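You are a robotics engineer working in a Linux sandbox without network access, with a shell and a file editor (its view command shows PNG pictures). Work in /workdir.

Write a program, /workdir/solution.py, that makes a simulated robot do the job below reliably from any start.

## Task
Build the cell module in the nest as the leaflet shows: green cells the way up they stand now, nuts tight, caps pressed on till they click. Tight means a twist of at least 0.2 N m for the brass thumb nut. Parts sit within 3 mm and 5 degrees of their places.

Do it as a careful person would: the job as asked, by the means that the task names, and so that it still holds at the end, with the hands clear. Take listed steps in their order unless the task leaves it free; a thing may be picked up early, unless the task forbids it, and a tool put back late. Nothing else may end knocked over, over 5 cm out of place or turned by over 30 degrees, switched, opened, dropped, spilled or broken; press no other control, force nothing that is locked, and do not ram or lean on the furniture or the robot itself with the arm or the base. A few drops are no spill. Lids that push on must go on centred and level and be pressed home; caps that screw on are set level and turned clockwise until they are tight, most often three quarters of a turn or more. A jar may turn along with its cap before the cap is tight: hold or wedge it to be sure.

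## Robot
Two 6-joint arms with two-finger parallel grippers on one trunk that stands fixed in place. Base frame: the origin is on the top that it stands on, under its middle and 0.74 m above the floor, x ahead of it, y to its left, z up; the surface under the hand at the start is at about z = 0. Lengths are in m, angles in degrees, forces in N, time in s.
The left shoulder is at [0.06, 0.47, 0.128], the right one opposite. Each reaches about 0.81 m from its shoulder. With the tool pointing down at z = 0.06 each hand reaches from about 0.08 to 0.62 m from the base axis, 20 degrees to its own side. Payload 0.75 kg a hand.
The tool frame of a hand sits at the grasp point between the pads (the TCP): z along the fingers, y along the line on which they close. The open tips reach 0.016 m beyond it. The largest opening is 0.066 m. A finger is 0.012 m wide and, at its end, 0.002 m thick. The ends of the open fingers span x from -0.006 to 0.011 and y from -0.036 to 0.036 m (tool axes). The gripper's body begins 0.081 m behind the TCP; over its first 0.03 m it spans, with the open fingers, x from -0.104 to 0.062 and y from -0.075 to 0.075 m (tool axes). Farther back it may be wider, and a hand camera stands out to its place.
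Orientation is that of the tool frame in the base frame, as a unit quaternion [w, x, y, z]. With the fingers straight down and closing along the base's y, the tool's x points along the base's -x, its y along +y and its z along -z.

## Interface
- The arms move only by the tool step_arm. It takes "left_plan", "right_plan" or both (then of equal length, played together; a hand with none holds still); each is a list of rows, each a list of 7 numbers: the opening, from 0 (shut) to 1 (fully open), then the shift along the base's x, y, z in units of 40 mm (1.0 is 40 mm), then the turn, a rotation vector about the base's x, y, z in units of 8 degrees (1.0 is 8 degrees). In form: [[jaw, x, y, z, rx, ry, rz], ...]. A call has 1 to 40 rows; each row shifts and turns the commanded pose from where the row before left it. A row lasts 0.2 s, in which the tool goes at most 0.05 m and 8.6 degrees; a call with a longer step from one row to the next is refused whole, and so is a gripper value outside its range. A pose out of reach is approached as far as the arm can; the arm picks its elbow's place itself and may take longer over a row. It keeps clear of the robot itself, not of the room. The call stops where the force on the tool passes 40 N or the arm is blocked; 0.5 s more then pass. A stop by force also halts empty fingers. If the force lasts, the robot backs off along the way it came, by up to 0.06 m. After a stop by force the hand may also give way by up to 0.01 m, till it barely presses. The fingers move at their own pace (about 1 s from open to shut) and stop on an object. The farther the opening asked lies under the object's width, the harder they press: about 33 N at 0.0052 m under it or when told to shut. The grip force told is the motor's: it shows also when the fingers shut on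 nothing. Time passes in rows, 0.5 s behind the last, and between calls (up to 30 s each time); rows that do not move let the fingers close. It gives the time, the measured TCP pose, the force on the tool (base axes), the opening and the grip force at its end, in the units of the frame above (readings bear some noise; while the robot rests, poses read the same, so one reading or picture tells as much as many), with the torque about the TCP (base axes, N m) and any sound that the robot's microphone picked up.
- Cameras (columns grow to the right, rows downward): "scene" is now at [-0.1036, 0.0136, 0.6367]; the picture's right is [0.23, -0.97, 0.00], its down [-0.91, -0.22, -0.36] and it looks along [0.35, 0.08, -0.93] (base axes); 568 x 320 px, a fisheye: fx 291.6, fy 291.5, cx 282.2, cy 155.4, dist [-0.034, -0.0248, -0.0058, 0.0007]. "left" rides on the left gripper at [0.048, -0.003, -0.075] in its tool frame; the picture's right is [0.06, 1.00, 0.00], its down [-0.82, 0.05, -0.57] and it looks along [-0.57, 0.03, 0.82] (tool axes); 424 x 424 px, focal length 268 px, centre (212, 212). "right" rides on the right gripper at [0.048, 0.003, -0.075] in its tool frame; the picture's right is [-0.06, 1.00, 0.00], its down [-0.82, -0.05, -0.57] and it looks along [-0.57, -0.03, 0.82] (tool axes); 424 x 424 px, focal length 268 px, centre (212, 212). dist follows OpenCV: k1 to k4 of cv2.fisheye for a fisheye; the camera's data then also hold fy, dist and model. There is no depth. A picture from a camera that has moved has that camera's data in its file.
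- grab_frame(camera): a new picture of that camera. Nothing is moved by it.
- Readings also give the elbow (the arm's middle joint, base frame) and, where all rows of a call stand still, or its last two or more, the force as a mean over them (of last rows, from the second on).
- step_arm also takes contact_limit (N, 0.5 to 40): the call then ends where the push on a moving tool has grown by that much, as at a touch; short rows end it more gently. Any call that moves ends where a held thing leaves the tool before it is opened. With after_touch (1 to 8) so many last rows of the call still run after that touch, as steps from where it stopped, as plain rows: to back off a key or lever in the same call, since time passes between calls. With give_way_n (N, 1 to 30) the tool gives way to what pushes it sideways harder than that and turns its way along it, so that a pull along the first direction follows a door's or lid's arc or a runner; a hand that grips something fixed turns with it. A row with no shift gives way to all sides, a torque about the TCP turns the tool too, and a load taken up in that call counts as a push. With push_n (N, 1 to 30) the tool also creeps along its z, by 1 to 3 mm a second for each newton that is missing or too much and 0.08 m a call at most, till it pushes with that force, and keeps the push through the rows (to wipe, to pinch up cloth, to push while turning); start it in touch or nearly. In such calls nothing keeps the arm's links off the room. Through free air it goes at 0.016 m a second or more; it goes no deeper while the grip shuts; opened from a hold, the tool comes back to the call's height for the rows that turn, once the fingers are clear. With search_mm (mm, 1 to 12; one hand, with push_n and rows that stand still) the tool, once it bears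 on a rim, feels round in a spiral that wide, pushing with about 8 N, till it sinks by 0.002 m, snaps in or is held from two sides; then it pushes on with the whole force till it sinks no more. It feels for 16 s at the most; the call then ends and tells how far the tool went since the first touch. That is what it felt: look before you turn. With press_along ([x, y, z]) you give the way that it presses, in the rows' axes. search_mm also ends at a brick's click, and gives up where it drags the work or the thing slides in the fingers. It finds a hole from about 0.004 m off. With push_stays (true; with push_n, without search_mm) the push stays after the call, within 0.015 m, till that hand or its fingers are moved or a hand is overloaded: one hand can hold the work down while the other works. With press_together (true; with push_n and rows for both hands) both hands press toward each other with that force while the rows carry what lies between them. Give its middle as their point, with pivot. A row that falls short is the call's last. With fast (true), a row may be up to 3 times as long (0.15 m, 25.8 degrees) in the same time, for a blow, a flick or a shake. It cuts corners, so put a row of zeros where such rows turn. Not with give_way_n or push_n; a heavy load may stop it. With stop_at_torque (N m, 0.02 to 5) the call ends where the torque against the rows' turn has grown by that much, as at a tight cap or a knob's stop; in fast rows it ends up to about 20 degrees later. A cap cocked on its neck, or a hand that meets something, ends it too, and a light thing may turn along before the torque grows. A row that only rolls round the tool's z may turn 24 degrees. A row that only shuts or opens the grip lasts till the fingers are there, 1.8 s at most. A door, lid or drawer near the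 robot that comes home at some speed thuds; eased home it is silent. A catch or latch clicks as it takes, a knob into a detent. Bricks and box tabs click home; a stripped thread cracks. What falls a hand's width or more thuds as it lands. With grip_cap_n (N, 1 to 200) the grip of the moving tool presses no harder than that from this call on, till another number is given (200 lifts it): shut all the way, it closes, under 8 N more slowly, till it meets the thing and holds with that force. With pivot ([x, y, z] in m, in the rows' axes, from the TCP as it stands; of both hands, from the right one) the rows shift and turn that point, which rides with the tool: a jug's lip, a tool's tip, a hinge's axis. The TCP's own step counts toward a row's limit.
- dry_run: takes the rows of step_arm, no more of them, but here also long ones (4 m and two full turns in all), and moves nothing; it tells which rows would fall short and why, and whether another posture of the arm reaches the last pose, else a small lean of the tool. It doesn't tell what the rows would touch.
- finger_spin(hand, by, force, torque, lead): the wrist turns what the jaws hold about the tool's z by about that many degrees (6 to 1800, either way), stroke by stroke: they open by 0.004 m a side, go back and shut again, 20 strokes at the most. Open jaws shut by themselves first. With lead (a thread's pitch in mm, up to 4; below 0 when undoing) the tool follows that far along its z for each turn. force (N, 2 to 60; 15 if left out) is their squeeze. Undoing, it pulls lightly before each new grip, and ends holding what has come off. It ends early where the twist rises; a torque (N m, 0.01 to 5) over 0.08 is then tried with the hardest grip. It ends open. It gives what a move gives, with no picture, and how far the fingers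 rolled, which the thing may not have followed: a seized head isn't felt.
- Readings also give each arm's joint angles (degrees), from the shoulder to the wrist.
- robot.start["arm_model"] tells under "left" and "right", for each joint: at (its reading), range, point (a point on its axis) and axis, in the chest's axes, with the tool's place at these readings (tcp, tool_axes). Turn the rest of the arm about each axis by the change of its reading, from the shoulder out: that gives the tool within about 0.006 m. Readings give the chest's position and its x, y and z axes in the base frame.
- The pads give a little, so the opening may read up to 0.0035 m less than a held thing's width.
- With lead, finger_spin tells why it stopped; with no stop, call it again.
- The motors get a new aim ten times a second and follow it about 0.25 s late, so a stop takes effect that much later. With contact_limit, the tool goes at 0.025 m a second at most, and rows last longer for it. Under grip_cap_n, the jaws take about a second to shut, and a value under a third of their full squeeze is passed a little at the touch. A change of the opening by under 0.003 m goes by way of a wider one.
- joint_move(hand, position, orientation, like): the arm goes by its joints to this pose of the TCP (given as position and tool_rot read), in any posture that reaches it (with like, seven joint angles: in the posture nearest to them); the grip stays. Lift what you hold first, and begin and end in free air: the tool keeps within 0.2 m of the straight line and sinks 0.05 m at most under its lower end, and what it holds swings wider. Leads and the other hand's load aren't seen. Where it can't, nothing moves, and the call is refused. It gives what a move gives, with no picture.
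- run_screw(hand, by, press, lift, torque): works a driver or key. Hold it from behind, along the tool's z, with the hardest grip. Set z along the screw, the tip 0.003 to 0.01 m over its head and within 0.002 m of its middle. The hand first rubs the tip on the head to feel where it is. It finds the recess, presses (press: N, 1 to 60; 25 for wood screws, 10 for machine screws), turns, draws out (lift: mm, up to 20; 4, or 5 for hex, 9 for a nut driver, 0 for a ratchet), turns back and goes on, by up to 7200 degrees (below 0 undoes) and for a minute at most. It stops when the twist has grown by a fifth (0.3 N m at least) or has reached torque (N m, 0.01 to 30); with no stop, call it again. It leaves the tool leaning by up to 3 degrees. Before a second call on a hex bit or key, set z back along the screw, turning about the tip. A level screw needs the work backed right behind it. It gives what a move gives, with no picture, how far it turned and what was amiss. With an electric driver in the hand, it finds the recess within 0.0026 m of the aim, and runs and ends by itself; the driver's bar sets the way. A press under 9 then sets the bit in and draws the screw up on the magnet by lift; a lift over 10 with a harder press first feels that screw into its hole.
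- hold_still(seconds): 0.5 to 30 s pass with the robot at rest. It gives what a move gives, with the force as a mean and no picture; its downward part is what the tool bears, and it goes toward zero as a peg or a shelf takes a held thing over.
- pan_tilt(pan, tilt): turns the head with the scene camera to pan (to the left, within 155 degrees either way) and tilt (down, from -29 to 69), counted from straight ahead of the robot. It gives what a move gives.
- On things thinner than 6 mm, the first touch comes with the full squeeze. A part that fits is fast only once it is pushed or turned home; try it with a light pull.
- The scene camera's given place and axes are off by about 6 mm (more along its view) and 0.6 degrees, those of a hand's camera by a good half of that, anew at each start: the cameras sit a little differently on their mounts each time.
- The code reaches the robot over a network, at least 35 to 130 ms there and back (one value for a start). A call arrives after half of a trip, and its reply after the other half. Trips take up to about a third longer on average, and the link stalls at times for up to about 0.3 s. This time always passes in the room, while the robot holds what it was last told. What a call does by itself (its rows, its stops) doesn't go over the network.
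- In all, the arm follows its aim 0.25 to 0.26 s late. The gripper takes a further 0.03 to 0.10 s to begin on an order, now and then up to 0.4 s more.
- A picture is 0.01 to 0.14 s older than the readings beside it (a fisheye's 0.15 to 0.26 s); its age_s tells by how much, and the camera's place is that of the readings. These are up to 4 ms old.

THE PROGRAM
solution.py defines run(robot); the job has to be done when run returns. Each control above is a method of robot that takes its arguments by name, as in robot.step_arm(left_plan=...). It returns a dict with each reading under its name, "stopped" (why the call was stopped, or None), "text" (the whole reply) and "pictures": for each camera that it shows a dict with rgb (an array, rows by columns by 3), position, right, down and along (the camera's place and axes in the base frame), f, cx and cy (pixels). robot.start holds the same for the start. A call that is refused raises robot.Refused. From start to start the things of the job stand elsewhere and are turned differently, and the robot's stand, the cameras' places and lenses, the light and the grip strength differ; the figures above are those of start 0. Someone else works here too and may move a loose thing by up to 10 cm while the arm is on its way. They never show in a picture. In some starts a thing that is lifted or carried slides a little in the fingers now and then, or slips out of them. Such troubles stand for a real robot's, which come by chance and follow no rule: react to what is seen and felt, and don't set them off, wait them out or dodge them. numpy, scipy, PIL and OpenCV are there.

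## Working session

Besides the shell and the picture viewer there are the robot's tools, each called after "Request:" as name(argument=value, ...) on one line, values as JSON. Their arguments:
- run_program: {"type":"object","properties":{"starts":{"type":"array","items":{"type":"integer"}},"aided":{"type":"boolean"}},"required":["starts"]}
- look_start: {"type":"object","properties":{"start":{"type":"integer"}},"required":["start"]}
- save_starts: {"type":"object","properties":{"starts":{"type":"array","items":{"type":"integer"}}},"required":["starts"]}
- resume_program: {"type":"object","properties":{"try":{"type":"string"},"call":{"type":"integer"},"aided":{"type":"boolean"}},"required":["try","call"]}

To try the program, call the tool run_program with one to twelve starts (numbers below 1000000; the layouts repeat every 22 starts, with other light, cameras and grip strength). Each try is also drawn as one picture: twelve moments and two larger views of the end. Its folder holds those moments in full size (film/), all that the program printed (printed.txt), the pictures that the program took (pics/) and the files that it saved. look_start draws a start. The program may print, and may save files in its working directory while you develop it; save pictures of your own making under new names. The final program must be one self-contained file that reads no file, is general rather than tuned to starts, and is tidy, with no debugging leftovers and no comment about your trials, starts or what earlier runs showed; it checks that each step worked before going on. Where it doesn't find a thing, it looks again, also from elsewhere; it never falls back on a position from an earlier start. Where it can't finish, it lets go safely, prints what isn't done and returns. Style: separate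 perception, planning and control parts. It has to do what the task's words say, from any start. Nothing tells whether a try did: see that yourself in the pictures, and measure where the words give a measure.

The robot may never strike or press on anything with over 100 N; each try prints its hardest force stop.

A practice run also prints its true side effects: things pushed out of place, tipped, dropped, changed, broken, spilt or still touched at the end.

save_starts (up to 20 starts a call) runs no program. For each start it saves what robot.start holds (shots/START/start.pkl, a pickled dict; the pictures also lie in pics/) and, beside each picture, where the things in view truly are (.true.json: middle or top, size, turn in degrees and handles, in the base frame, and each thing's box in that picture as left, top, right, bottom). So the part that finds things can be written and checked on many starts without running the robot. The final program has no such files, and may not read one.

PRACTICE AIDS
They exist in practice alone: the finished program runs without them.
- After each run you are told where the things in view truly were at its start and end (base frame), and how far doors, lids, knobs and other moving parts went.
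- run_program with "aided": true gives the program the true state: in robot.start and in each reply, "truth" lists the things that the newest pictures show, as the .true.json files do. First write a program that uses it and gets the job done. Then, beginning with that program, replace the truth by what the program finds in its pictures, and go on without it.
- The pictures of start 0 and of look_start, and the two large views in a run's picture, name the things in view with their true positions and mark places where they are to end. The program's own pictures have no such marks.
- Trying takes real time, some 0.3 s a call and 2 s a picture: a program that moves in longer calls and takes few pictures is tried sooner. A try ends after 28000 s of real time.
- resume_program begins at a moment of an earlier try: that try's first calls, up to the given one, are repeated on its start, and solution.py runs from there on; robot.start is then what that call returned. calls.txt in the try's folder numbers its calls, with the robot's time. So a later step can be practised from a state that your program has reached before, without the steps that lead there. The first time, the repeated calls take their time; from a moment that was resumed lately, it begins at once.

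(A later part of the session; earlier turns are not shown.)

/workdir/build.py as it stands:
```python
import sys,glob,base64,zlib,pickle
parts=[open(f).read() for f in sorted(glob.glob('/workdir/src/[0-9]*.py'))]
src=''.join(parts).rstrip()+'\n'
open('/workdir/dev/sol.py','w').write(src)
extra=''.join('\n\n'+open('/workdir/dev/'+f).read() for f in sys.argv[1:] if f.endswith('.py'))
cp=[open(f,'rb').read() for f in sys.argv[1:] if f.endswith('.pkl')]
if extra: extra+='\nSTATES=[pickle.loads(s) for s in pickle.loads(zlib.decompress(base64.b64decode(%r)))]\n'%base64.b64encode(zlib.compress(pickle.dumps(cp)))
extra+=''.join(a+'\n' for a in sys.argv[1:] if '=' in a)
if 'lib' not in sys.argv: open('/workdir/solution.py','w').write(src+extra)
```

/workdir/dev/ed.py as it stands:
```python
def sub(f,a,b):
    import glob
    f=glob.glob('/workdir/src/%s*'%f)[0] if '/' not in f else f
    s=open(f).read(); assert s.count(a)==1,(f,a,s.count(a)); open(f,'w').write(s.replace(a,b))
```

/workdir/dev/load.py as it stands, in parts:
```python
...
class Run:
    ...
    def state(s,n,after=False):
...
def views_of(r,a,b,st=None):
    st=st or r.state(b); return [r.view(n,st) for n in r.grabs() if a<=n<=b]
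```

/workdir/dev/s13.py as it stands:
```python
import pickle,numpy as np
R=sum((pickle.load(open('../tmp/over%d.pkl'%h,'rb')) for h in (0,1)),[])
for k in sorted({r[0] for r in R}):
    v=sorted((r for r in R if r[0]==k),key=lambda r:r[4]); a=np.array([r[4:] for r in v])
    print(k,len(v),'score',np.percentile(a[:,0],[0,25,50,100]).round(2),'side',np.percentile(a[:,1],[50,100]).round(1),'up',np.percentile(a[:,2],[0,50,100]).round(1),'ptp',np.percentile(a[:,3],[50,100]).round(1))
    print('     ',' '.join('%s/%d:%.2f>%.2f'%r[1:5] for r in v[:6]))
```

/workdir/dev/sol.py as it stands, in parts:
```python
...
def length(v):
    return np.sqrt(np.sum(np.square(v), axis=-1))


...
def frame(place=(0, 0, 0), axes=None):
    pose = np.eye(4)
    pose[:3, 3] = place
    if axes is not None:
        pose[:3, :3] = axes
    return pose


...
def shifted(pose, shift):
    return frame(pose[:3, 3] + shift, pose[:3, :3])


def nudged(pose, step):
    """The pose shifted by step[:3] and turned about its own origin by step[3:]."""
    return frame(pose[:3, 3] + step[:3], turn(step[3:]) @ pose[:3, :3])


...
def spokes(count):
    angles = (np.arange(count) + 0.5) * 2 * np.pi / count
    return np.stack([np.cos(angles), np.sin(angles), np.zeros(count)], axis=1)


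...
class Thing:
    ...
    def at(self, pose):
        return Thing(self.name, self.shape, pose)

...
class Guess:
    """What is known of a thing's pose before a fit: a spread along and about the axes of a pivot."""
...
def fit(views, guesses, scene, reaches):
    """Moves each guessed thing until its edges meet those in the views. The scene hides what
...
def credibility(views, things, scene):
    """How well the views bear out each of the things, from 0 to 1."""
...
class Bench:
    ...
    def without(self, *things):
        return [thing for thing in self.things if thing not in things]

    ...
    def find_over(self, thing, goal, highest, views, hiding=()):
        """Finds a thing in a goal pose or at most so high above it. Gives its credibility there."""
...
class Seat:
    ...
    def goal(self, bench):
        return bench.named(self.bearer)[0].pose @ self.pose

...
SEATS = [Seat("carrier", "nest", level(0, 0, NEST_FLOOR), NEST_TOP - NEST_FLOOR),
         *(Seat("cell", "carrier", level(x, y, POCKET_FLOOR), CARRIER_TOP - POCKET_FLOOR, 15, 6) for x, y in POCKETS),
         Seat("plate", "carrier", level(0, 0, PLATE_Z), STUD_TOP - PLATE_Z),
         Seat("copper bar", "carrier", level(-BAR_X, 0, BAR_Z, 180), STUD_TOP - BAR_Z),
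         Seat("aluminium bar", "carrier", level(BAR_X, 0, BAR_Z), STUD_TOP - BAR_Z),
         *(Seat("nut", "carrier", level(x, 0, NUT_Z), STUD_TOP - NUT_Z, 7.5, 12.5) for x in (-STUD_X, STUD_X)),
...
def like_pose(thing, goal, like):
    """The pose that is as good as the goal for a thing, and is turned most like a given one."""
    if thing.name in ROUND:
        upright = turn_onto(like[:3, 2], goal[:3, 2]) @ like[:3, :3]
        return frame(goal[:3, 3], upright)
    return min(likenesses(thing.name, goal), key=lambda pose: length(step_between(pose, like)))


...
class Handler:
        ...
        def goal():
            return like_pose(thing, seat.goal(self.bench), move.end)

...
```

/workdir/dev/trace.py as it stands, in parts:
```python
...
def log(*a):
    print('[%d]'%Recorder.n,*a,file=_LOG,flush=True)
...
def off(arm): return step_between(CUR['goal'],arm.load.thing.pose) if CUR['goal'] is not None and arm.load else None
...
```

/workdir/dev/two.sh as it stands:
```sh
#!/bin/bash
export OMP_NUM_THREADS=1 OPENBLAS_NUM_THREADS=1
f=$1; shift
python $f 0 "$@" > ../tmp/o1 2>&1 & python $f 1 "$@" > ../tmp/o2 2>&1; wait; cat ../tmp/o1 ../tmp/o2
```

```bash
cd /workdir/dev && python - <<'E'
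from ed import sub
sub('40','''        """Finds a thing in a goal pose or at most so high above it. Gives its credibility there."""
        trials = [thing.at(shifted(goal, Z * height)) for height in np.arange(0, highest, 3.5)]
        scene = [*self.without(thing), *hiding]
        fit(views, [Guess(trial, (1, 1, 4, 1.5, 1.5, 1), frame(trial.centre)) for trial in trials], scene, (8, 6, 4, 3, 2, 2))
        scores = credibility(views, trials, scene)
        thing.pose = trials[np.argmax(scores - 0.01 * np.arange(len(trials)))].pose
        return scores.max()
''','''        """Finds a thing in a goal pose, or stuck at most so high above it, straight or askew.
        Gives its credibility there."""
        heights = np.arange(0, highest, 3.5)
        straight = [thing.at(shifted(goal, Z * height)) for height in heights]
        askew = [thing.at(nudged(goal, np.append(Z * height, 6 * axis))) for height in heights[1::2] for axis in spokes(6)]
        trials, scene = straight + askew, [*self.without(thing), *hiding]
        fit(views, [Guess(trial, (1, 1, 4, 1.5, 1.5, 1) if trial in straight else (3, 3, 3, 5, 5, 4), frame(trial.centre))
                    for trial in trials], scene, (8, 6, 4, 3, 2, 2))
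        scores = credibility(views, trials, scene)
        best = np.argmax(scores - np.append(0.003 * heights, np.full(len(askew), 0.09)))
        thing.pose = trials[best].pose
        return scores[best]
''')
E
python ../build.py lib; cat >> s13.py <<'E'
    print('     odd',' '.join('%s/%d:%.2f s%.1f u%.1f p%.1f'%(*r[1:3],*r[4:]) for r in v if r[5]>3 or r[7]>3 or r[6]>(11 if 'nut' in k else 4)))
E
time bash two.sh s12.py '02[4-6]'; python s13.py
```

```text
aluminium bar 10 score [0.39 0.56 0.58 0.64] side [1.3 1.7] up [1.1 1.8 3.3] ptp [0.6 1.8]
      0252/463:0.38>0.39 02411/413:0.49>0.52 02629/450:0.56>0.56 02637/395:0.55>0.57 0257/472:0.57>0.58 02516/419:0.57>0.59
     odd 
aluminium bar multi 1 score [0.51 0.51 0.51 0.51] side [0.8 0.8] up [-0.6 -0.6 -0.6] ptp [0.2 0.2]
      02411/422:0.50>0.51
     odd 
black cap 11 score [0.61 0.69 0.71 0.81] side [1.2 2.5] up [-0.4  1.3  4.4] ptp [0.3 1.8]
      02641/653:0.38>0.61 02411/614:0.35>0.67 02641/664:0.25>0.69 02629/678:0.16>0.69 02637/627:0.47>0.70 02637/636:0.44>0.71
     odd 02629/678:0.69 s2.5 u4.4 p1.8
black cap multi 6 score [0.57 0.61 0.67 0.75] side [1.6 3.6] up [-1.5  0.5  4.8] ptp [0.2 0.9]
      02641/686:0.58>0.57 02629/697:0.36>0.60 02641/674:0.66>0.65 02637/623:0.62>0.69 02629/687:0.33>0.72 02632/693:0.73>0.75
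     odd 02629/697:0.60 s3.6 u4.8 p0.9 02629/687:0.72 s3.5 u4.8 p0.8
carrier 15 score [0.7  0.75 0.77 0.81] side [1.  6.2] up [-1.5 -0.8  0.9] ptp [0.8 1.2]
      02411/105:0.71>0.70 02641/121:0.73>0.72 02632/105:0.72>0.72 02516/121:0.74>0.75 02526/103:0.77>0.76 02629/106:0.76>0.76
     odd 02510/212:0.77 s6.2 u-0.8 p0.5
carrier multi 1 score [0.82 0.82 0.82 0.82] side [6.3 6.3] up [-1.3 -1.3 -1.3] ptp [0.9 0.9]
      02510/222:0.45>0.82
     odd 02510/222:0.82 s6.3 u-1.3 p0.9
cell 46 score [0.38 0.77 0.81 0.86] side [0.8 7.3] up [-0.1  1.2 22.5] ptp [0.1 3.9]
      02639/322:0.23>0.38 02510/256:0.23>0.44 02526/288:0.43>0.45 02518/413:0.59>0.55 02526/391:0.65>0.66 02641/264:0.70>0.75
     odd 02639/322:0.38 s7.3 u5.1 p3.9 02510/256:0.44 s7.2 u22.5 p2.4
cell multi 2 score [0.47 0.54 0.61 0.75] side [6.7 9.3] up [-0.4 11.9 24.2] ptp [2.3 4.2]
      02639/331:0.31>0.47 02510/266:0.40>0.75
     odd 02639/331:0.47 s9.3 u24.2 p4.2 02510/266:0.75 s4.2 u-0.4 p0.5
copper bar 11 score [0.57 0.76 0.8  0.89] side [1.3 3.9] up [-0.1  1.1  2.7] ptp [0.7 3.1]
      02516/388:0.50>0.57 02629/426:0.67>0.72 02637/375:0.72>0.75 02535/417:0.68>0.77 02411/392:0.79>0.78 02641/411:0.79>0.80
     odd 02535/417:0.77 s3.9 u-0.1 p3.1
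nut 30 score [0.37 0.55 0.58 0.7 ] side [0.8 3.6] up [1.3 5.7 9.3] ptp [0.3 2.7]
      02632/508:0.43>0.37 02637/464:0.49>0.47 02632/476:0.47>0.49 02637/432:0.47>0.50 02641/471:0.50>0.52 02632/623:0.23>0.53
     odd 02632/623:0.53 s3.6 u7.8 p2.7
nut multi 2 score [0.56 0.62 0.67 0.78] side [1.5 1.8] up [-0.2  0.2  0.6] ptp [0.3 0.4]
      02641/541:0.60>0.56 02632/633:0.80>0.78
     odd 
plate 12 score [0.74 0.77 0.79 0.81] side [0.9 1.8] up [-0.5  0.9  2. ] ptp [0.8 1.4]
      02632/383:0.74>0.74 02516/368:0.75>0.74 02518/492:0.76>0.75 02535/396:0.77>0.78 02629/384:0.78>0.79 02637/355:0.78>0.79
     odd 
plate multi 2 score [0.05 0.07 0.09 0.13] side [2.2 2.3] up [-4.3 -0.9  2.4] ptp [1.8 2.7]
      02515/377:0.08>0.05 02515/385:0.13>0.13
     odd 
red cap 8 score [0.66 0.69 0.71 0.76] side [1.1 1.7] up [1.2 1.9 2.7] ptp [0.2 0.4]
      02411/634:0.75>0.66 02411/645:0.71>0.67 02632/728:0.49>0.70 02637/668:0.74>0.71 02411/636:0.73>0.72 02641/708:0.68>0.75
     odd 
real	0m34.399s
user	0m56.890s
sys	0m2.028s
```

```bash
cd /workdir/dev && cat > s14.py <<'E'
from load import *
for nm,a,z in (('026_start29',679,687),('026_start29',688,697),('026_start37',614,623),('026_start41',665,674),('026_start32',684,693),('026_start32',624,633),('026_start41',531,541),('026_start39',323,331),('024_start11',414,422)):
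    r=Run(nm); b=r.state(a); bench=b.bench; vs=views_of(r,a,z,b); out=[]
    for k,t in enumerate(bench.module):
        if (k>=13) if len(bench.module)>13 else True:
            seat=SEATS[k]; goal=like_pose(t,seat.goal(bench),t.pose)
            for m in (1,) if len(bench.module)<13 else (4,):
                s=bench.find_over(t,goal,seat.mouth+3,vs); d=t.corners-t.at(like_pose(t,goal,t.pose)).corners
                out.append('%s %.2f s%.1f u%.1f p%.1f'%(t.name[:3],s,length(d[:,:2]).max(),d[:,2].mean(),np.ptp(d[:,2]))); t.pose=goal
    print(nm[9:],a,len(vs),' | '.join(out))
E
time python s14.py
```

```text
29 679 4 pla 0.76 s1.4 u0.6 p0.4 | cop 0.66 s4.7 u6.0 p5.7 | alu 0.65 s1.4 u0.3 p0.6 | nut 0.62 s1.0 u2.5 p0.0 | nut 0.75 s1.4 u1.6 p0.1
29 688 4 pla 0.84 s3.8 u3.4 p11.8 | cop 0.71 s5.0 u5.4 p6.6 | alu 0.62 s1.7 u-0.8 p2.9 | nut 0.68 s1.1 u2.2 p0.3 | nut 0.70 s1.6 u0.9 p0.4
37 614 4 pla 0.78 s2.0 u-0.1 p1.1 | cop 0.69 s1.5 u1.1 p0.7 | alu 0.57 s0.8 u0.5 p0.5 | nut 0.55 s1.2 u1.7 p0.1 | nut 0.57 s0.9 u-0.1 p0.2
41 665 4 pla 0.74 s2.9 u-1.5 p8.7 | cop 0.63 s1.7 u-0.4 p0.5 | alu 0.52 s1.6 u-1.2 p0.2 | nut 0.58 s0.6 u0.2 p0.1 | nut 0.62 s0.9 u0.7 p0.1
32 684 4 pla 0.70 s1.2 u-0.0 p1.6 | cop 0.73 s1.6 u0.7 p0.6 | alu 0.65 s1.2 u-0.5 p1.2 | nut 0.69 s0.3 u0.7 p0.2 | nut 0.73 s0.8 u0.6 p0.2
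32 624 4 pla 0.74 s2.3 u0.3 p0.3 | cop 0.78 s2.4 u1.6 p0.7 | alu 0.51 s1.6 u-0.1 p0.4 | nut 0.60 s1.7 u0.6 p0.2
41 531 4 pla 0.65 s1.9 u-0.7 p2.6 | cop 0.55 s2.2 u-0.6 p2.4 | alu 0.59 s1.7 u-0.1 p0.6
39 323 4 car 0.63 s1.0 u-0.2 p0.8 | cel 0.79 s1.2 u0.5 p0.2 | cel 0.73 s0.6 u0.5 p0.2 | cel 0.72 s1.3 u0.4 p0.2 | cel 0.81 s0.8 u0.4 p0.1 | cel 0.74 s0.3 u0.3 p0.1 | cel 0.86 s1.2 u0.3 p0.3 | cel 0.80 s0.6 u0.6 p0.2 | cel 0.54 s1.8 u1.1 p0.6
11 414 4 pla 0.74 s0.3 u-1.1 p0.4 | cop 0.79 s1.2 u0.2 p1.3
real	0m35.605s
user	0m49.222s
sys	0m1.002s
```

```bash
cd /workdir/dev && cat > s15.py <<'E'
from load import *
import re
rows=[]
for f in sorted(glob.glob('/workdir/runs/02[4-6]_*/log.txt')):
    nm=f.split('/')[-2]; r=Run(nm); hand=None; prev=None; name=None
    for l in open(f):
        m=re.match(r'\[\d+\] PLAN (.*?) (left|right) cost \S+ (\w+)',l)
        if m: name,hand,final=m[1],m[2],m[3]=='final'
        if 'set_down' in l: final=False
        m=re.match(r'\[(\d+)\]\s+bring \[(.*?)\] \[(.*?)\]',l)
        if m and final and int(m[1])<800:
            n=int(m[1]); off=np.array(m[2].split(),float); F=np.array(m[3].split(),float); k,kw,rep=r.rec[n-r.base]
            j=np.delete(rep[hand+'_joint angles'],2); low='contact_limit' in kw
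            if low and prev is not None and prev[0]==n-1 and not prev[1]: rows.append((j[2],j[4],length(prev[2][:2]),length(off[:2]),length(prev[3][:2]),bool(rep['stopped']),name=='cell',length(off[:2]-prev[2][:2])))
            prev=(n,low,off,F)
a=np.array(rows,float)
for lo,hi in ((0,40),(40,50),(50,60),(60,70),(70,80),(80,95),(95,110),(110,180)):
    s=a[(a[:,0]>=lo)&(a[:,0]<hi)]
    if len(s): print(lo,hi,len(s),'lined up %.2f'%s[:,2].mean(),'after lowering %.2f'%np.median(s[:,3]),np.percentile(s[:,3],90).round(1),'force %.1f'%s[:,4].mean(),'stopped %.2f'%s[:,5].mean())
E
python s15.py
```

```text
0 40 5 lined up 0.91 after lowering 1.22 1.8 force 15.6 stopped 0.80
40 50 13 lined up 0.70 after lowering 1.23 1.7 force 19.9 stopped 0.54
50 60 42 lined up 0.84 after lowering 0.83 2.0 force 16.2 stopped 0.24
60 70 59 lined up 0.68 after lowering 0.66 1.8 force 10.9 stopped 0.14
70 80 46 lined up 0.64 after lowering 0.79 1.6 force 7.8 stopped 0.22
80 95 60 lined up 0.62 after lowering 0.68 3.2 force 5.8 stopped 0.10
95 110 50 lined up 0.51 after lowering 0.54 1.3 force 2.4 stopped 0.02
110 180 19 lined up 0.68 after lowering 0.68 7.5 force 3.1 stopped 0.00
```

```bash
cd /workdir && ls && wc -l src/*.py && cat build.py && cat src/50_control.py
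```

```text
bak
build.py
dev
pics
runs
shots
solution.py
src
start0
tmp
   231 src/10_geometry.py
   271 src/20_shapes.py
   144 src/25_robot.py
   302 src/30_views.py
   271 src/35_finding.py
   173 src/40_bench.py
   329 src/45_planning.py
    96 src/48_seats.py
   194 src/50_control.py
   249 src/60_handling.py
   192 src/70_job.py
  2452 total
import sys,glob,base64,zlib,pickle
parts=[open(f).read() for f in sorted(glob.glob('/workdir/src/[0-9]*.py'))]
src=''.join(parts).rstrip()+'\n'
open('/workdir/dev/sol.py','w').write(src)
extra=''.join('\n\n'+open('/workdir/dev/'+f).read() for f in sys.argv[1:] if f.endswith('.py'))
cp=[open(f,'rb').read() for f in sys.argv[1:] if f.endswith('.pkl')]
if extra: extra+='\nSTATES=[pickle.loads(s) for s in pickle.loads(zlib.decompress(base64.b64decode(%r)))]\n'%base64.b64encode(zlib.compress(pickle.dumps(cp)))
extra+=''.join(a+'\n' for a in sys.argv[1:] if '=' in a)
if 'lib' not in sys.argv: open('/workdir/solution.py','w').write(src+extra)
# ======================================================================================
# Control: the arms
# ======================================================================================

ROW_SHIFT, ROW_TURN, MOST_ROWS = 40.0, 8.0, 40

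# By how much a joint's command must lead it, against friction and sag, to move it forwards or
# backwards. The shoulder's backward lead grows with the tool's distance.
FORWARD_LEAD = np.array([0.1, -0.32, -0.12, 0.15, 0.12, 0.15])
BACKWARD_LEAD = np.array([-0.1, 0, -0.72, -0.15, -0.22, -0.15])
BACKWARD_LEAD_PER_MM = np.array([0, -0.0032, 0, 0, 0, 0])
STANDING_LEAD = np.array([0, -0.8, -0.4, 0, 0, 0])


class Setback(Exception):
    """A step went wrong. The thing named with it, if any, has to be looked for again."""

    def __init__(self, reason, thing=None):
        super().__init__(reason)
        self.thing = thing


class Load:
    """A thing in the fingers: its pose in the tool's frame, and the opening that holds it."""

    def __init__(self, thing, in_hand, opening):
        self.thing, self.in_hand, self.opening = thing, in_hand, opening


class Arm:
    """One arm. It is told true tool poses, and turns them into commands for its soft joints."""

    def __init__(self, rig, hand):
        self.rig, self.hand, self.model = rig, hand, ArmModel(hand)
        self.read(rig.robot.start)
        self.command, self.command_known, self.jaw, self.load = self.joints, False, 1.0, None
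        self.model.mount = inverse(self.model.nominal(self.joints)) @ camera_pose(rig.robot.start["pictures"][hand])
        self.correction = np.eye(4)

    def read(self, reply):
        """Takes the readings; the joint angles are sharpened with the finer tool position."""
        joints = np.delete(reply[self.hand + "_joint angles"], 2)
        axes = Rotation.from_quat(np.roll(reply[self.hand + "_tool_rot"], -1)).as_matrix()
        tool = frame(1000 * np.array(reply[self.hand + "_position"]), axes)
        weights = np.array([10, 10, 10, 30, 30, 30.0])
        rows = np.vstack([self.model.jacobian(joints) * weights[:, None], 35 * np.eye(6)])
        misses = np.append(step_between(self.model.nominal(joints), tool) * weights, np.zeros(6))
        self.joints = joints + np.linalg.lstsq(rows, misses, rcond=None)[0]
        self.opening = 1000 * reply[self.hand + "_width"]
        self.twist = reply[self.hand + "_torque"][2]

    @property
    def pose(self):
        return self.correction @ self.model.tool(self.joints)

    def joints_for(self, pose):
        return self.model.joints(inverse(self.correction) @ pose)

    def points(self, opening=None):
        """Points on the hand and on its load, in the tool's frame."""
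        points = hand_points(opening or max(self.opening, self.jaw * FULL_OPENING))
        if self.load:
            return np.vstack([points, carry(self.load.in_hand, self.load.thing.shape.points)])
        return points

    def call(self, control, **arguments):
        """Calls the robot, and keeps track of the load."""
        reply = self.rig.call(control, **arguments)
        if self.load:
            thing = self.load.thing
            thing.pose = self.pose @ self.load.in_hand
            if self.opening < self.load.opening / 3 or "left the tool" in (reply["stopped"] or ""):
                self.load, self.command, self.command_known = None, self.joints, False
                raise Setback(f"the {thing.name} slipped out of the fingers", thing)
        return reply

    def swing(self, joints):
        """Lets the robot find its own way to these joint angles; the command is then known exactly."""
        target = self.model.nominal(joints)
        quaternion = np.roll(Rotation.from_matrix(target[:3, :3]).as_quat(), 1)
        self.call("joint_move", hand=self.hand, position=(target[:3, 3] / 1000).tolist(),
                  orientation=quaternion.tolist(), like=np.insert(joints, 2, 0).tolist())
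        self.command, self.command_known = joints, True

    def collect(self):
        """In free air, makes sure of the command again after a stop."""
        if not self.command_known:
            self.swing(self.joints + STANDING_LEAD)

    @property
    def rolled(self):
        """How far the hand is turned clockwise from the middle of its range."""
        return -self.model.side * self.joints[5]

    def run(self, commands, **options):
        """One row for each command. After a stop, the command lies where the tool got to."""
        if np.isnan(commands).any():
            raise Setback("a pose is out of reach")
        for first in range(0, len(commands), MOST_ROWS):
            batch = np.array([self.command, *commands[first:first + MOST_ROWS]])
            aims = [self.model.nominal(command) for command in batch]
            steps = [step_between(a, b) / np.repeat([ROW_SHIFT, ROW_TURN], 3) for a, b in zip(aims, aims[1:])]
            plan = {self.hand + "_plan": [[self.jaw, *step.tolist()] for step in steps]}
            reply = self.call("step_arm", **plan, **options)
            self.command = batch[-1]
            if "out of reach" in reply["text"]:
                self.command, self.command_known = self.joints + STANDING_LEAD, False
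                raise Setback("the arm fell short")
            if "push_n" in options:
                self.command, self.command_known = self.joints, False
            elif reply["stopped"]:
                between = np.vstack([np.linspace(a, b, 30) for a, b in zip(batch, batch[1:])])
                here = self.model.nominal(self.joints)
                self.command = min(between, key=lambda command: length(step_between(here, self.model.nominal(command))))
                self.command_known = False
            if reply["stopped"]:
                break
        return reply

    def lead_for(self, start, end, lead):
        """The lead that takes the joints from start to end, given the lead that they have."""
        travel, radius = end - start, length(self.model.nominal(end)[:2, 3] - self.model.shoulder[:2])
        usual = np.where(travel > 0, FORWARD_LEAD, BACKWARD_LEAD + radius * BACKWARD_LEAD_PER_MM)
        least = np.where(travel > 0, np.maximum(lead, usual), np.minimum(lead, usual))
        wanted = least + 0.7 * ramp(np.abs(travel), 0.2, 0.8) * (usual - least)
        return lead + ramp(np.abs(travel), 0.02, 0.08) * (wanted - lead)

    def follow(self, legs, **options):
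        """Follows legs of joint angles."""
        joints, lead, commands = self.joints, np.clip(self.command - self.joints, -2.2, 1.0), []
        for leg in legs:
            wanted = self.lead_for(joints, leg[-1], lead)
            shares = ramp(np.arange(1, len(leg) + 1), 0, min(2, len(leg) / 2))
            commands += list(leg + lead + shares[:, None] * (wanted - lead))
            joints, lead = leg[-1], wanted
        rows = [self.command]
        for command in commands:
            step = step_between(self.model.nominal(rows[-1]), self.model.nominal(command))
            count = np.nanmax([1, length(step[:3]) / (1.15 * ROW_SHIFT), length(step[3:]) / ROW_TURN])
            rows += list(np.linspace(rows[-1], command, math.ceil(count) + 1)[1:])
        return self.run(rows[1:], **options)

    def glide(self, pose, stride=14.0, **options):
        """Goes to a pose in a straight line, by so many millimetres a row."""
        start = self.pose
        step = step_between(start, pose)
        count = max(2, math.ceil(max(length(step[:3]) / stride, length(step[3:]) / LEG_TURN)))
        leg = self.joints_for(np.array([nudged(start, step * k / count) for k in range(1, count + 1)]))
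        return self.follow([leg[:max(1, np.isfinite(leg).all(1).sum())]], **options)

    def roll(self, angle, stride, **options):
        """Turns the hand clockwise, by so many degrees a row, with the last joint alone."""
        last = -self.model.side * angle * np.eye(6)[5]
        return self.run(np.linspace(self.command, self.command + last, math.ceil(abs(angle) / stride) + 1)[1:], **options)

    def set_fingers(self, opening):
        self.jaw = min(1.0, opening / FULL_OPENING)
        return self.run([self.command])

    def look(self):
        picture = self.rig.robot.grab_frame(camera=self.hand)["pictures"][self.hand]
        return View(picture, self.rig.bodies(self), self.model, self.joints, self.opening)


class Rig:
    """The robot: both arms and the head."""

    def __init__(self, robot):
        self.robot, self.heard = robot, ""
        self.arms = [Arm(self, hand) for hand in HANDS]
        self.models = [arm.model for arm in self.arms]

    def call(self, control, **arguments):
        try:
            reply = getattr(self.robot, control)(**arguments)
        except self.robot.Refused as refusal:
            raise Setback(f"the robot refused a move ({refusal})") from refusal
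        self.heard += reply.get("heard") or ""
        for arm in self.arms:
            arm.read(reply)
        return reply

    def other(self, arm):
        return self.arms[1 - self.arms.index(arm)]

    def look(self, pan, tilt):
        self.call("pan_tilt", pan=pan, tilt=tilt)
        self.call("hold_still", seconds=0.5)
        return View(self.robot.grab_frame(camera="scene")["pictures"]["scene"], self.bodies())

    def bodies(self, but=None):
        return [part for arm in self.arms if arm is not but for part in arm.model.body(arm.joints, arm.opening)]
```

```bash
cd /workdir && cat src/60_handling.py
```

```text
# ======================================================================================
# Control: handling things
# ======================================================================================

PARKED = (260, 470, 260, 0, 0, 0)
TOUCH = 16
NUT_OPENING, STROKE, MOST_STROKES = 37.0, 316.0, 16
CLICK = "snap"

# The twist that is read at a tight nut: 0.2 N m, a margin, and the friction of the wrist.
TIGHT = 0.42


def mirrored(side, x, y, z, heading, pitch, roll):
    return frame((x, side * y, z), tool_axes(side * heading, pitch, side * roll))


class Handler:
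    """Takes things up, carries them and puts them down, and checks each step in the pictures."""

    def __init__(self, rig, bench):
        self.rig, self.bench, self.aim = rig, bench, None

    def shun_last_aim(self):
        if self.aim:
            model, pose = self.aim
            model.shunned.append(pose)
        self.aim = None

    def surroundings(self, arm):
        return self.bench.without(arm.load and arm.load.thing)

    def go(self, arm, pose):
        """Takes an arm through free air to a pose."""
        arm.collect()
        arm.correction = np.eye(4)
        legs = plan_way(arm.model, arm.joints, arm.joints_for(pose), Terrain(self.surroundings(arm)), arm.points())
        if legs is None:
            raise Setback("there is no free way for the arm")
        if arm.follow(legs)["stopped"]:
            raise Setback("the arm was stopped on its way")

    def park(self, arm):
        parked = mirrored(arm.model.side, *PARKED)
        if length(step_between(arm.pose, parked)) > 30:
            self.go(arm, parked)

    def travel(self, arm, pose):
        """The same as go, once the other arm is out of the way."""
        self.park(self.rig.other(arm))
        self.aim = arm.model, pose
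        self.go(arm, pose)

    def hover(self, arm, pose, opening=None):
        return hovering(pose, arm.points(opening), Terrain(self.surroundings(arm), pose[:3, 3]))

    def rise(self, arm):
        arm.glide(self.hover(arm, arm.pose))
        arm.collect()

    def free(self, arm):
        """Empties a hand, whatever it was doing, and takes it up into free air."""
        if not arm.load and arm.jaw == 0:
            arm.set_fingers(arm.opening + 10)
        if Terrain(self.surroundings(arm), arm.pose[:3, 3]).clearance(arm.pose, arm.points(), BODY_MARGIN) < 12:
            self.rise(arm)
        if arm.load:
            resting = plan_rest(arm.load, self.surroundings(arm), arm.model)
            if resting is None:
                raise Setback(f"there is no room to put the {arm.load.thing.name} down")
            self.set_down(arm, *resting)

    def pick(self, move):
        arm, thing = self.rig.arms[move.arm], move.thing
        thing.pose = move.start
        arm.jaw = min(1.0, (move.opening + 10) / FULL_OPENING)
        above = self.hover(arm, thing.pose @ move.grip, move.opening)
        height = above[2, 3] - (thing.pose @ move.grip)[2, 3]
        self.travel(arm, shifted(above, -0.6 * height * above[:3, 2] * (1, 1, 0)))
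        self.confirm(arm, thing)
        grasp = thing.pose @ move.grip
        arm.jaw = move.opening / FULL_OPENING
        for up, stride in ((height, 14), (min(height - 10, 24), 14), (5, 10), (0, 10)):
            if arm.glide(shifted(grasp, Z * up), stride)["stopped"]:
                raise Setback(f"the hand met something on its way to the {thing.name}", thing)
        if not self.pinch(arm, move.width, move.opening):
            arm.glide(shifted(grasp, 3 * (thing.pose[:3, 2] if move.width == 2 * POST_RADIUS else Z)))
            if not self.pinch(arm, move.width, move.opening):
                raise Setback(f"the fingers missed the {thing.name}", thing)
        offset = inverse(arm.pose) @ grasp
        in_hand = frame(offset[:3, 3] * (1, 0, 1), turn(turn_vector(offset[:3, :3]) * Y)) @ inverse(move.grip)
        arm.load, self.rig.heard = Load(thing, in_hand, arm.opening), ""
        self.rise(arm)
        return arm

    def confirm(self, arm, thing):
        """Looks whether a loose thing and its neighbours are where they are thought to be."""
        views = [arm.look()]
        if not self.bench.confirm(thing, views):
            raise Setback(f"the {thing.name} is not where it was", thing)
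        self.bench.forget_vanished(views)
        if self.bench.lost:
            raise Setback("things on the bench have moved")
        return views

    @staticmethod
    def pinch(arm, width, opening):
        """Shuts the fingers. If they do not stop at the width, they are opened again."""
        arm.set_fingers(0)
        holding = abs(arm.opening + 1.2 - width) < 3.2 and arm.opening > 0.6
        if not holding:
            arm.set_fingers(opening)
        return holding

    def look_at_module(self, arm):
        view = arm.look()
        self.bench.find_module(view)
        arm.correction = view.tool @ inverse(arm.model.tool(arm.joints))
        return view

    def sight(self, arm):
        """Looks at the thing in the hand and at the module below it."""
        load = arm.load
        load.in_hand, share = self.bench.find_held(self.look_at_module(arm), load.thing, load.in_hand)
        return share

    def bring(self, arm, pose, stride=14.0, **options):
        """Glides until the load has a pose."""
        return arm.glide(pose @ inverse(arm.load.in_hand), stride, **options)

    def lower(self, arm, pose):
        """Lowers the load gently towards a pose, as far as it will go."""
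        for again in range(4):
            height = arm.pose[2, 3]
            self.bring(arm, pose, 3, contact_limit=TOUCH)
            if arm.load.thing.pose[2, 3] < pose[2, 3] + 3 or (again and height - arm.pose[2, 3] < 1):
                break

    def let_go(self, arm, opening):
        arm.load = None
        arm.set_fingers(opening)
        self.rise(arm)

    def set_down(self, arm, pose, opening):
        """Puts the load down on the bench."""
        thing = arm.load.thing
        self.travel(arm, self.hover(arm, pose @ inverse(arm.load.in_hand)))
        self.sight(arm)
        for up in (14, 5):
            self.bring(arm, shifted(pose, Z * up))
        self.lower(arm, shifted(pose, -Z))
        self.let_go(arm, opening)
        thing.pose = pose
        self.confirm(arm, thing)

    def line_up(self, arm, goal, mouth):
        """Brings the load to just above its mouth, in line with the goal."""
        self.bring(arm, shifted(goal(), Z * (mouth + 14)))
        if self.sight(arm) < 0.2:
            raise Setback(f"the {arm.load.thing.name} has shifted in the fingers")
        for up in (8, 5.5, 4):
            self.bring(arm, shifted(goal(), Z * (mouth + up)))
            if length(step_between(goal(), arm.load.thing.pose)[:2]) < 0.8:
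                break

    def insert(self, arm, move, seat):
        """Lowers the load into its seat and lets it go there."""
        thing = arm.load.thing

        def goal():
            return like_pose(thing, seat.goal(self.bench), move.end)

        self.travel(arm, self.hover(arm, shifted(goal(), Z * seat.mouth) @ inverse(arm.load.in_hand)))
        self.sight(arm)
        for _ in range(4):
            self.line_up(arm, goal, seat.mouth)
            self.lower(arm, shifted(goal(), Z * (seat.release - 2)))
            self.sight(arm)
            miss = step_between(goal(), thing.pose)
            if CLICK in self.rig.heard or (miss[2] < seat.release + 4.2 and length(miss[:2]) < 7):
                self.let_go(arm, move.release)
                return self.check(arm, thing, seat)
            arm.glide(shifted(arm.pose, Z * (seat.mouth + 20 - miss[2])))
            arm.collect()
        raise Setback(f"the {thing.name} does not go into its seat")

    def check(self, arm, thing, seat):
        """Looks whether a thing sits in its seat."""
        view, goal = self.look_at_module(arm), like_pose(thing, seat.goal(self.bench), thing.pose)
        score = self.bench.find_over(thing, goal, seat.mouth + 3, [view.between_fingers()], [view.fingers])
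        if score < 0.27 or not seat.holds(self.bench, thing):
            raise Setback(f"the {thing.name} does not sit in its seat", thing)

    def reach_over(self, thing, opening):
        """Takes a hand, pointing straight down, to above a thing."""
        number, pose = plan_reach(thing.pose[:3, 3] + 25 * Z, self.rig.models)
        arm = self.rig.arms[number]
        arm.jaw = opening / FULL_OPENING
        self.travel(arm, self.hover(arm, pose))
        return arm

    def tighten(self, nut, seat):
        """Runs a nut down its stud, stroke by stroke, until it bears the twist."""
        arm = self.reach_over(nut, NUT_OPENING)
        for _ in range(MOST_STROKES):
            arm.collect()
            arm.roll(-STROKE / 2 - arm.rolled, 22)
            self.check(arm, nut, seat)
            grip = frame(nut.pose[:3, 3] + Z * (HUB_TOP + TIP), turn_onto(arm.pose[:3, 2], -Z) @ arm.pose[:3, :3])
            for _ in range(3):
                if length(step_between(arm.pose, grip)[:3] * (1, 1, 0.5)) > 0.8:
                    arm.glide(grip)
            if not self.pinch(arm, 2 * NUT_RADIUS, NUT_OPENING):
                raise Setback("the fingers missed the nut", nut)
            tight = arm.roll(STROKE, 8, stop_at_torque=0.3)["stopped"] and self.wind_up(arm)
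            if tight and nut.pose[2, 3] - seat.goal(self.bench)[2, 3] < 6:
                self.let_go(arm, NUT_OPENING)
                return self.check(arm, nut, seat)
            if tight:
                arm.roll(-STROKE / 2 - arm.rolled, 8)
            arm.set_fingers(NUT_OPENING)
        raise Setback("the nut does not come tight", nut)

    @staticmethod
    def wind_up(arm):
        """Turns the hand on by small steps. Tells whether the twist rose to that of a tight nut."""
        for _ in range(12):
            if arm.twist < TIGHT and arm.rolled < STROKE / 2 + 8:
                arm.roll(2.5, 2.5)
        return arm.twist >= TIGHT

    def press(self, cap, seat):
        """Presses on a cap with the shut fingertips until it clicks."""
        arm = self.reach_over(cap, 40)
        self.check(arm, cap, seat)
        top = frame(cap.pose[:3, 3] + CAP_TOP * Z, arm.pose[:3, :3]) @ frame((-PAD_X, 0, -TIP))
        arm.set_fingers(0)
        for up in (16, 7, 3):
            arm.glide(shifted(top, Z * up))
        for force in (14, 20, 27):
            if CLICK not in self.rig.heard:
                arm.run([arm.command] * 8, push_n=force, press_along=[0, 0, -1])
        self.rise(arm)
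        arm.set_fingers(40)
        self.check(arm, cap, seat)
        if CLICK not in self.rig.heard:
            raise Setback(f"the {cap.name} does not click", cap)
```

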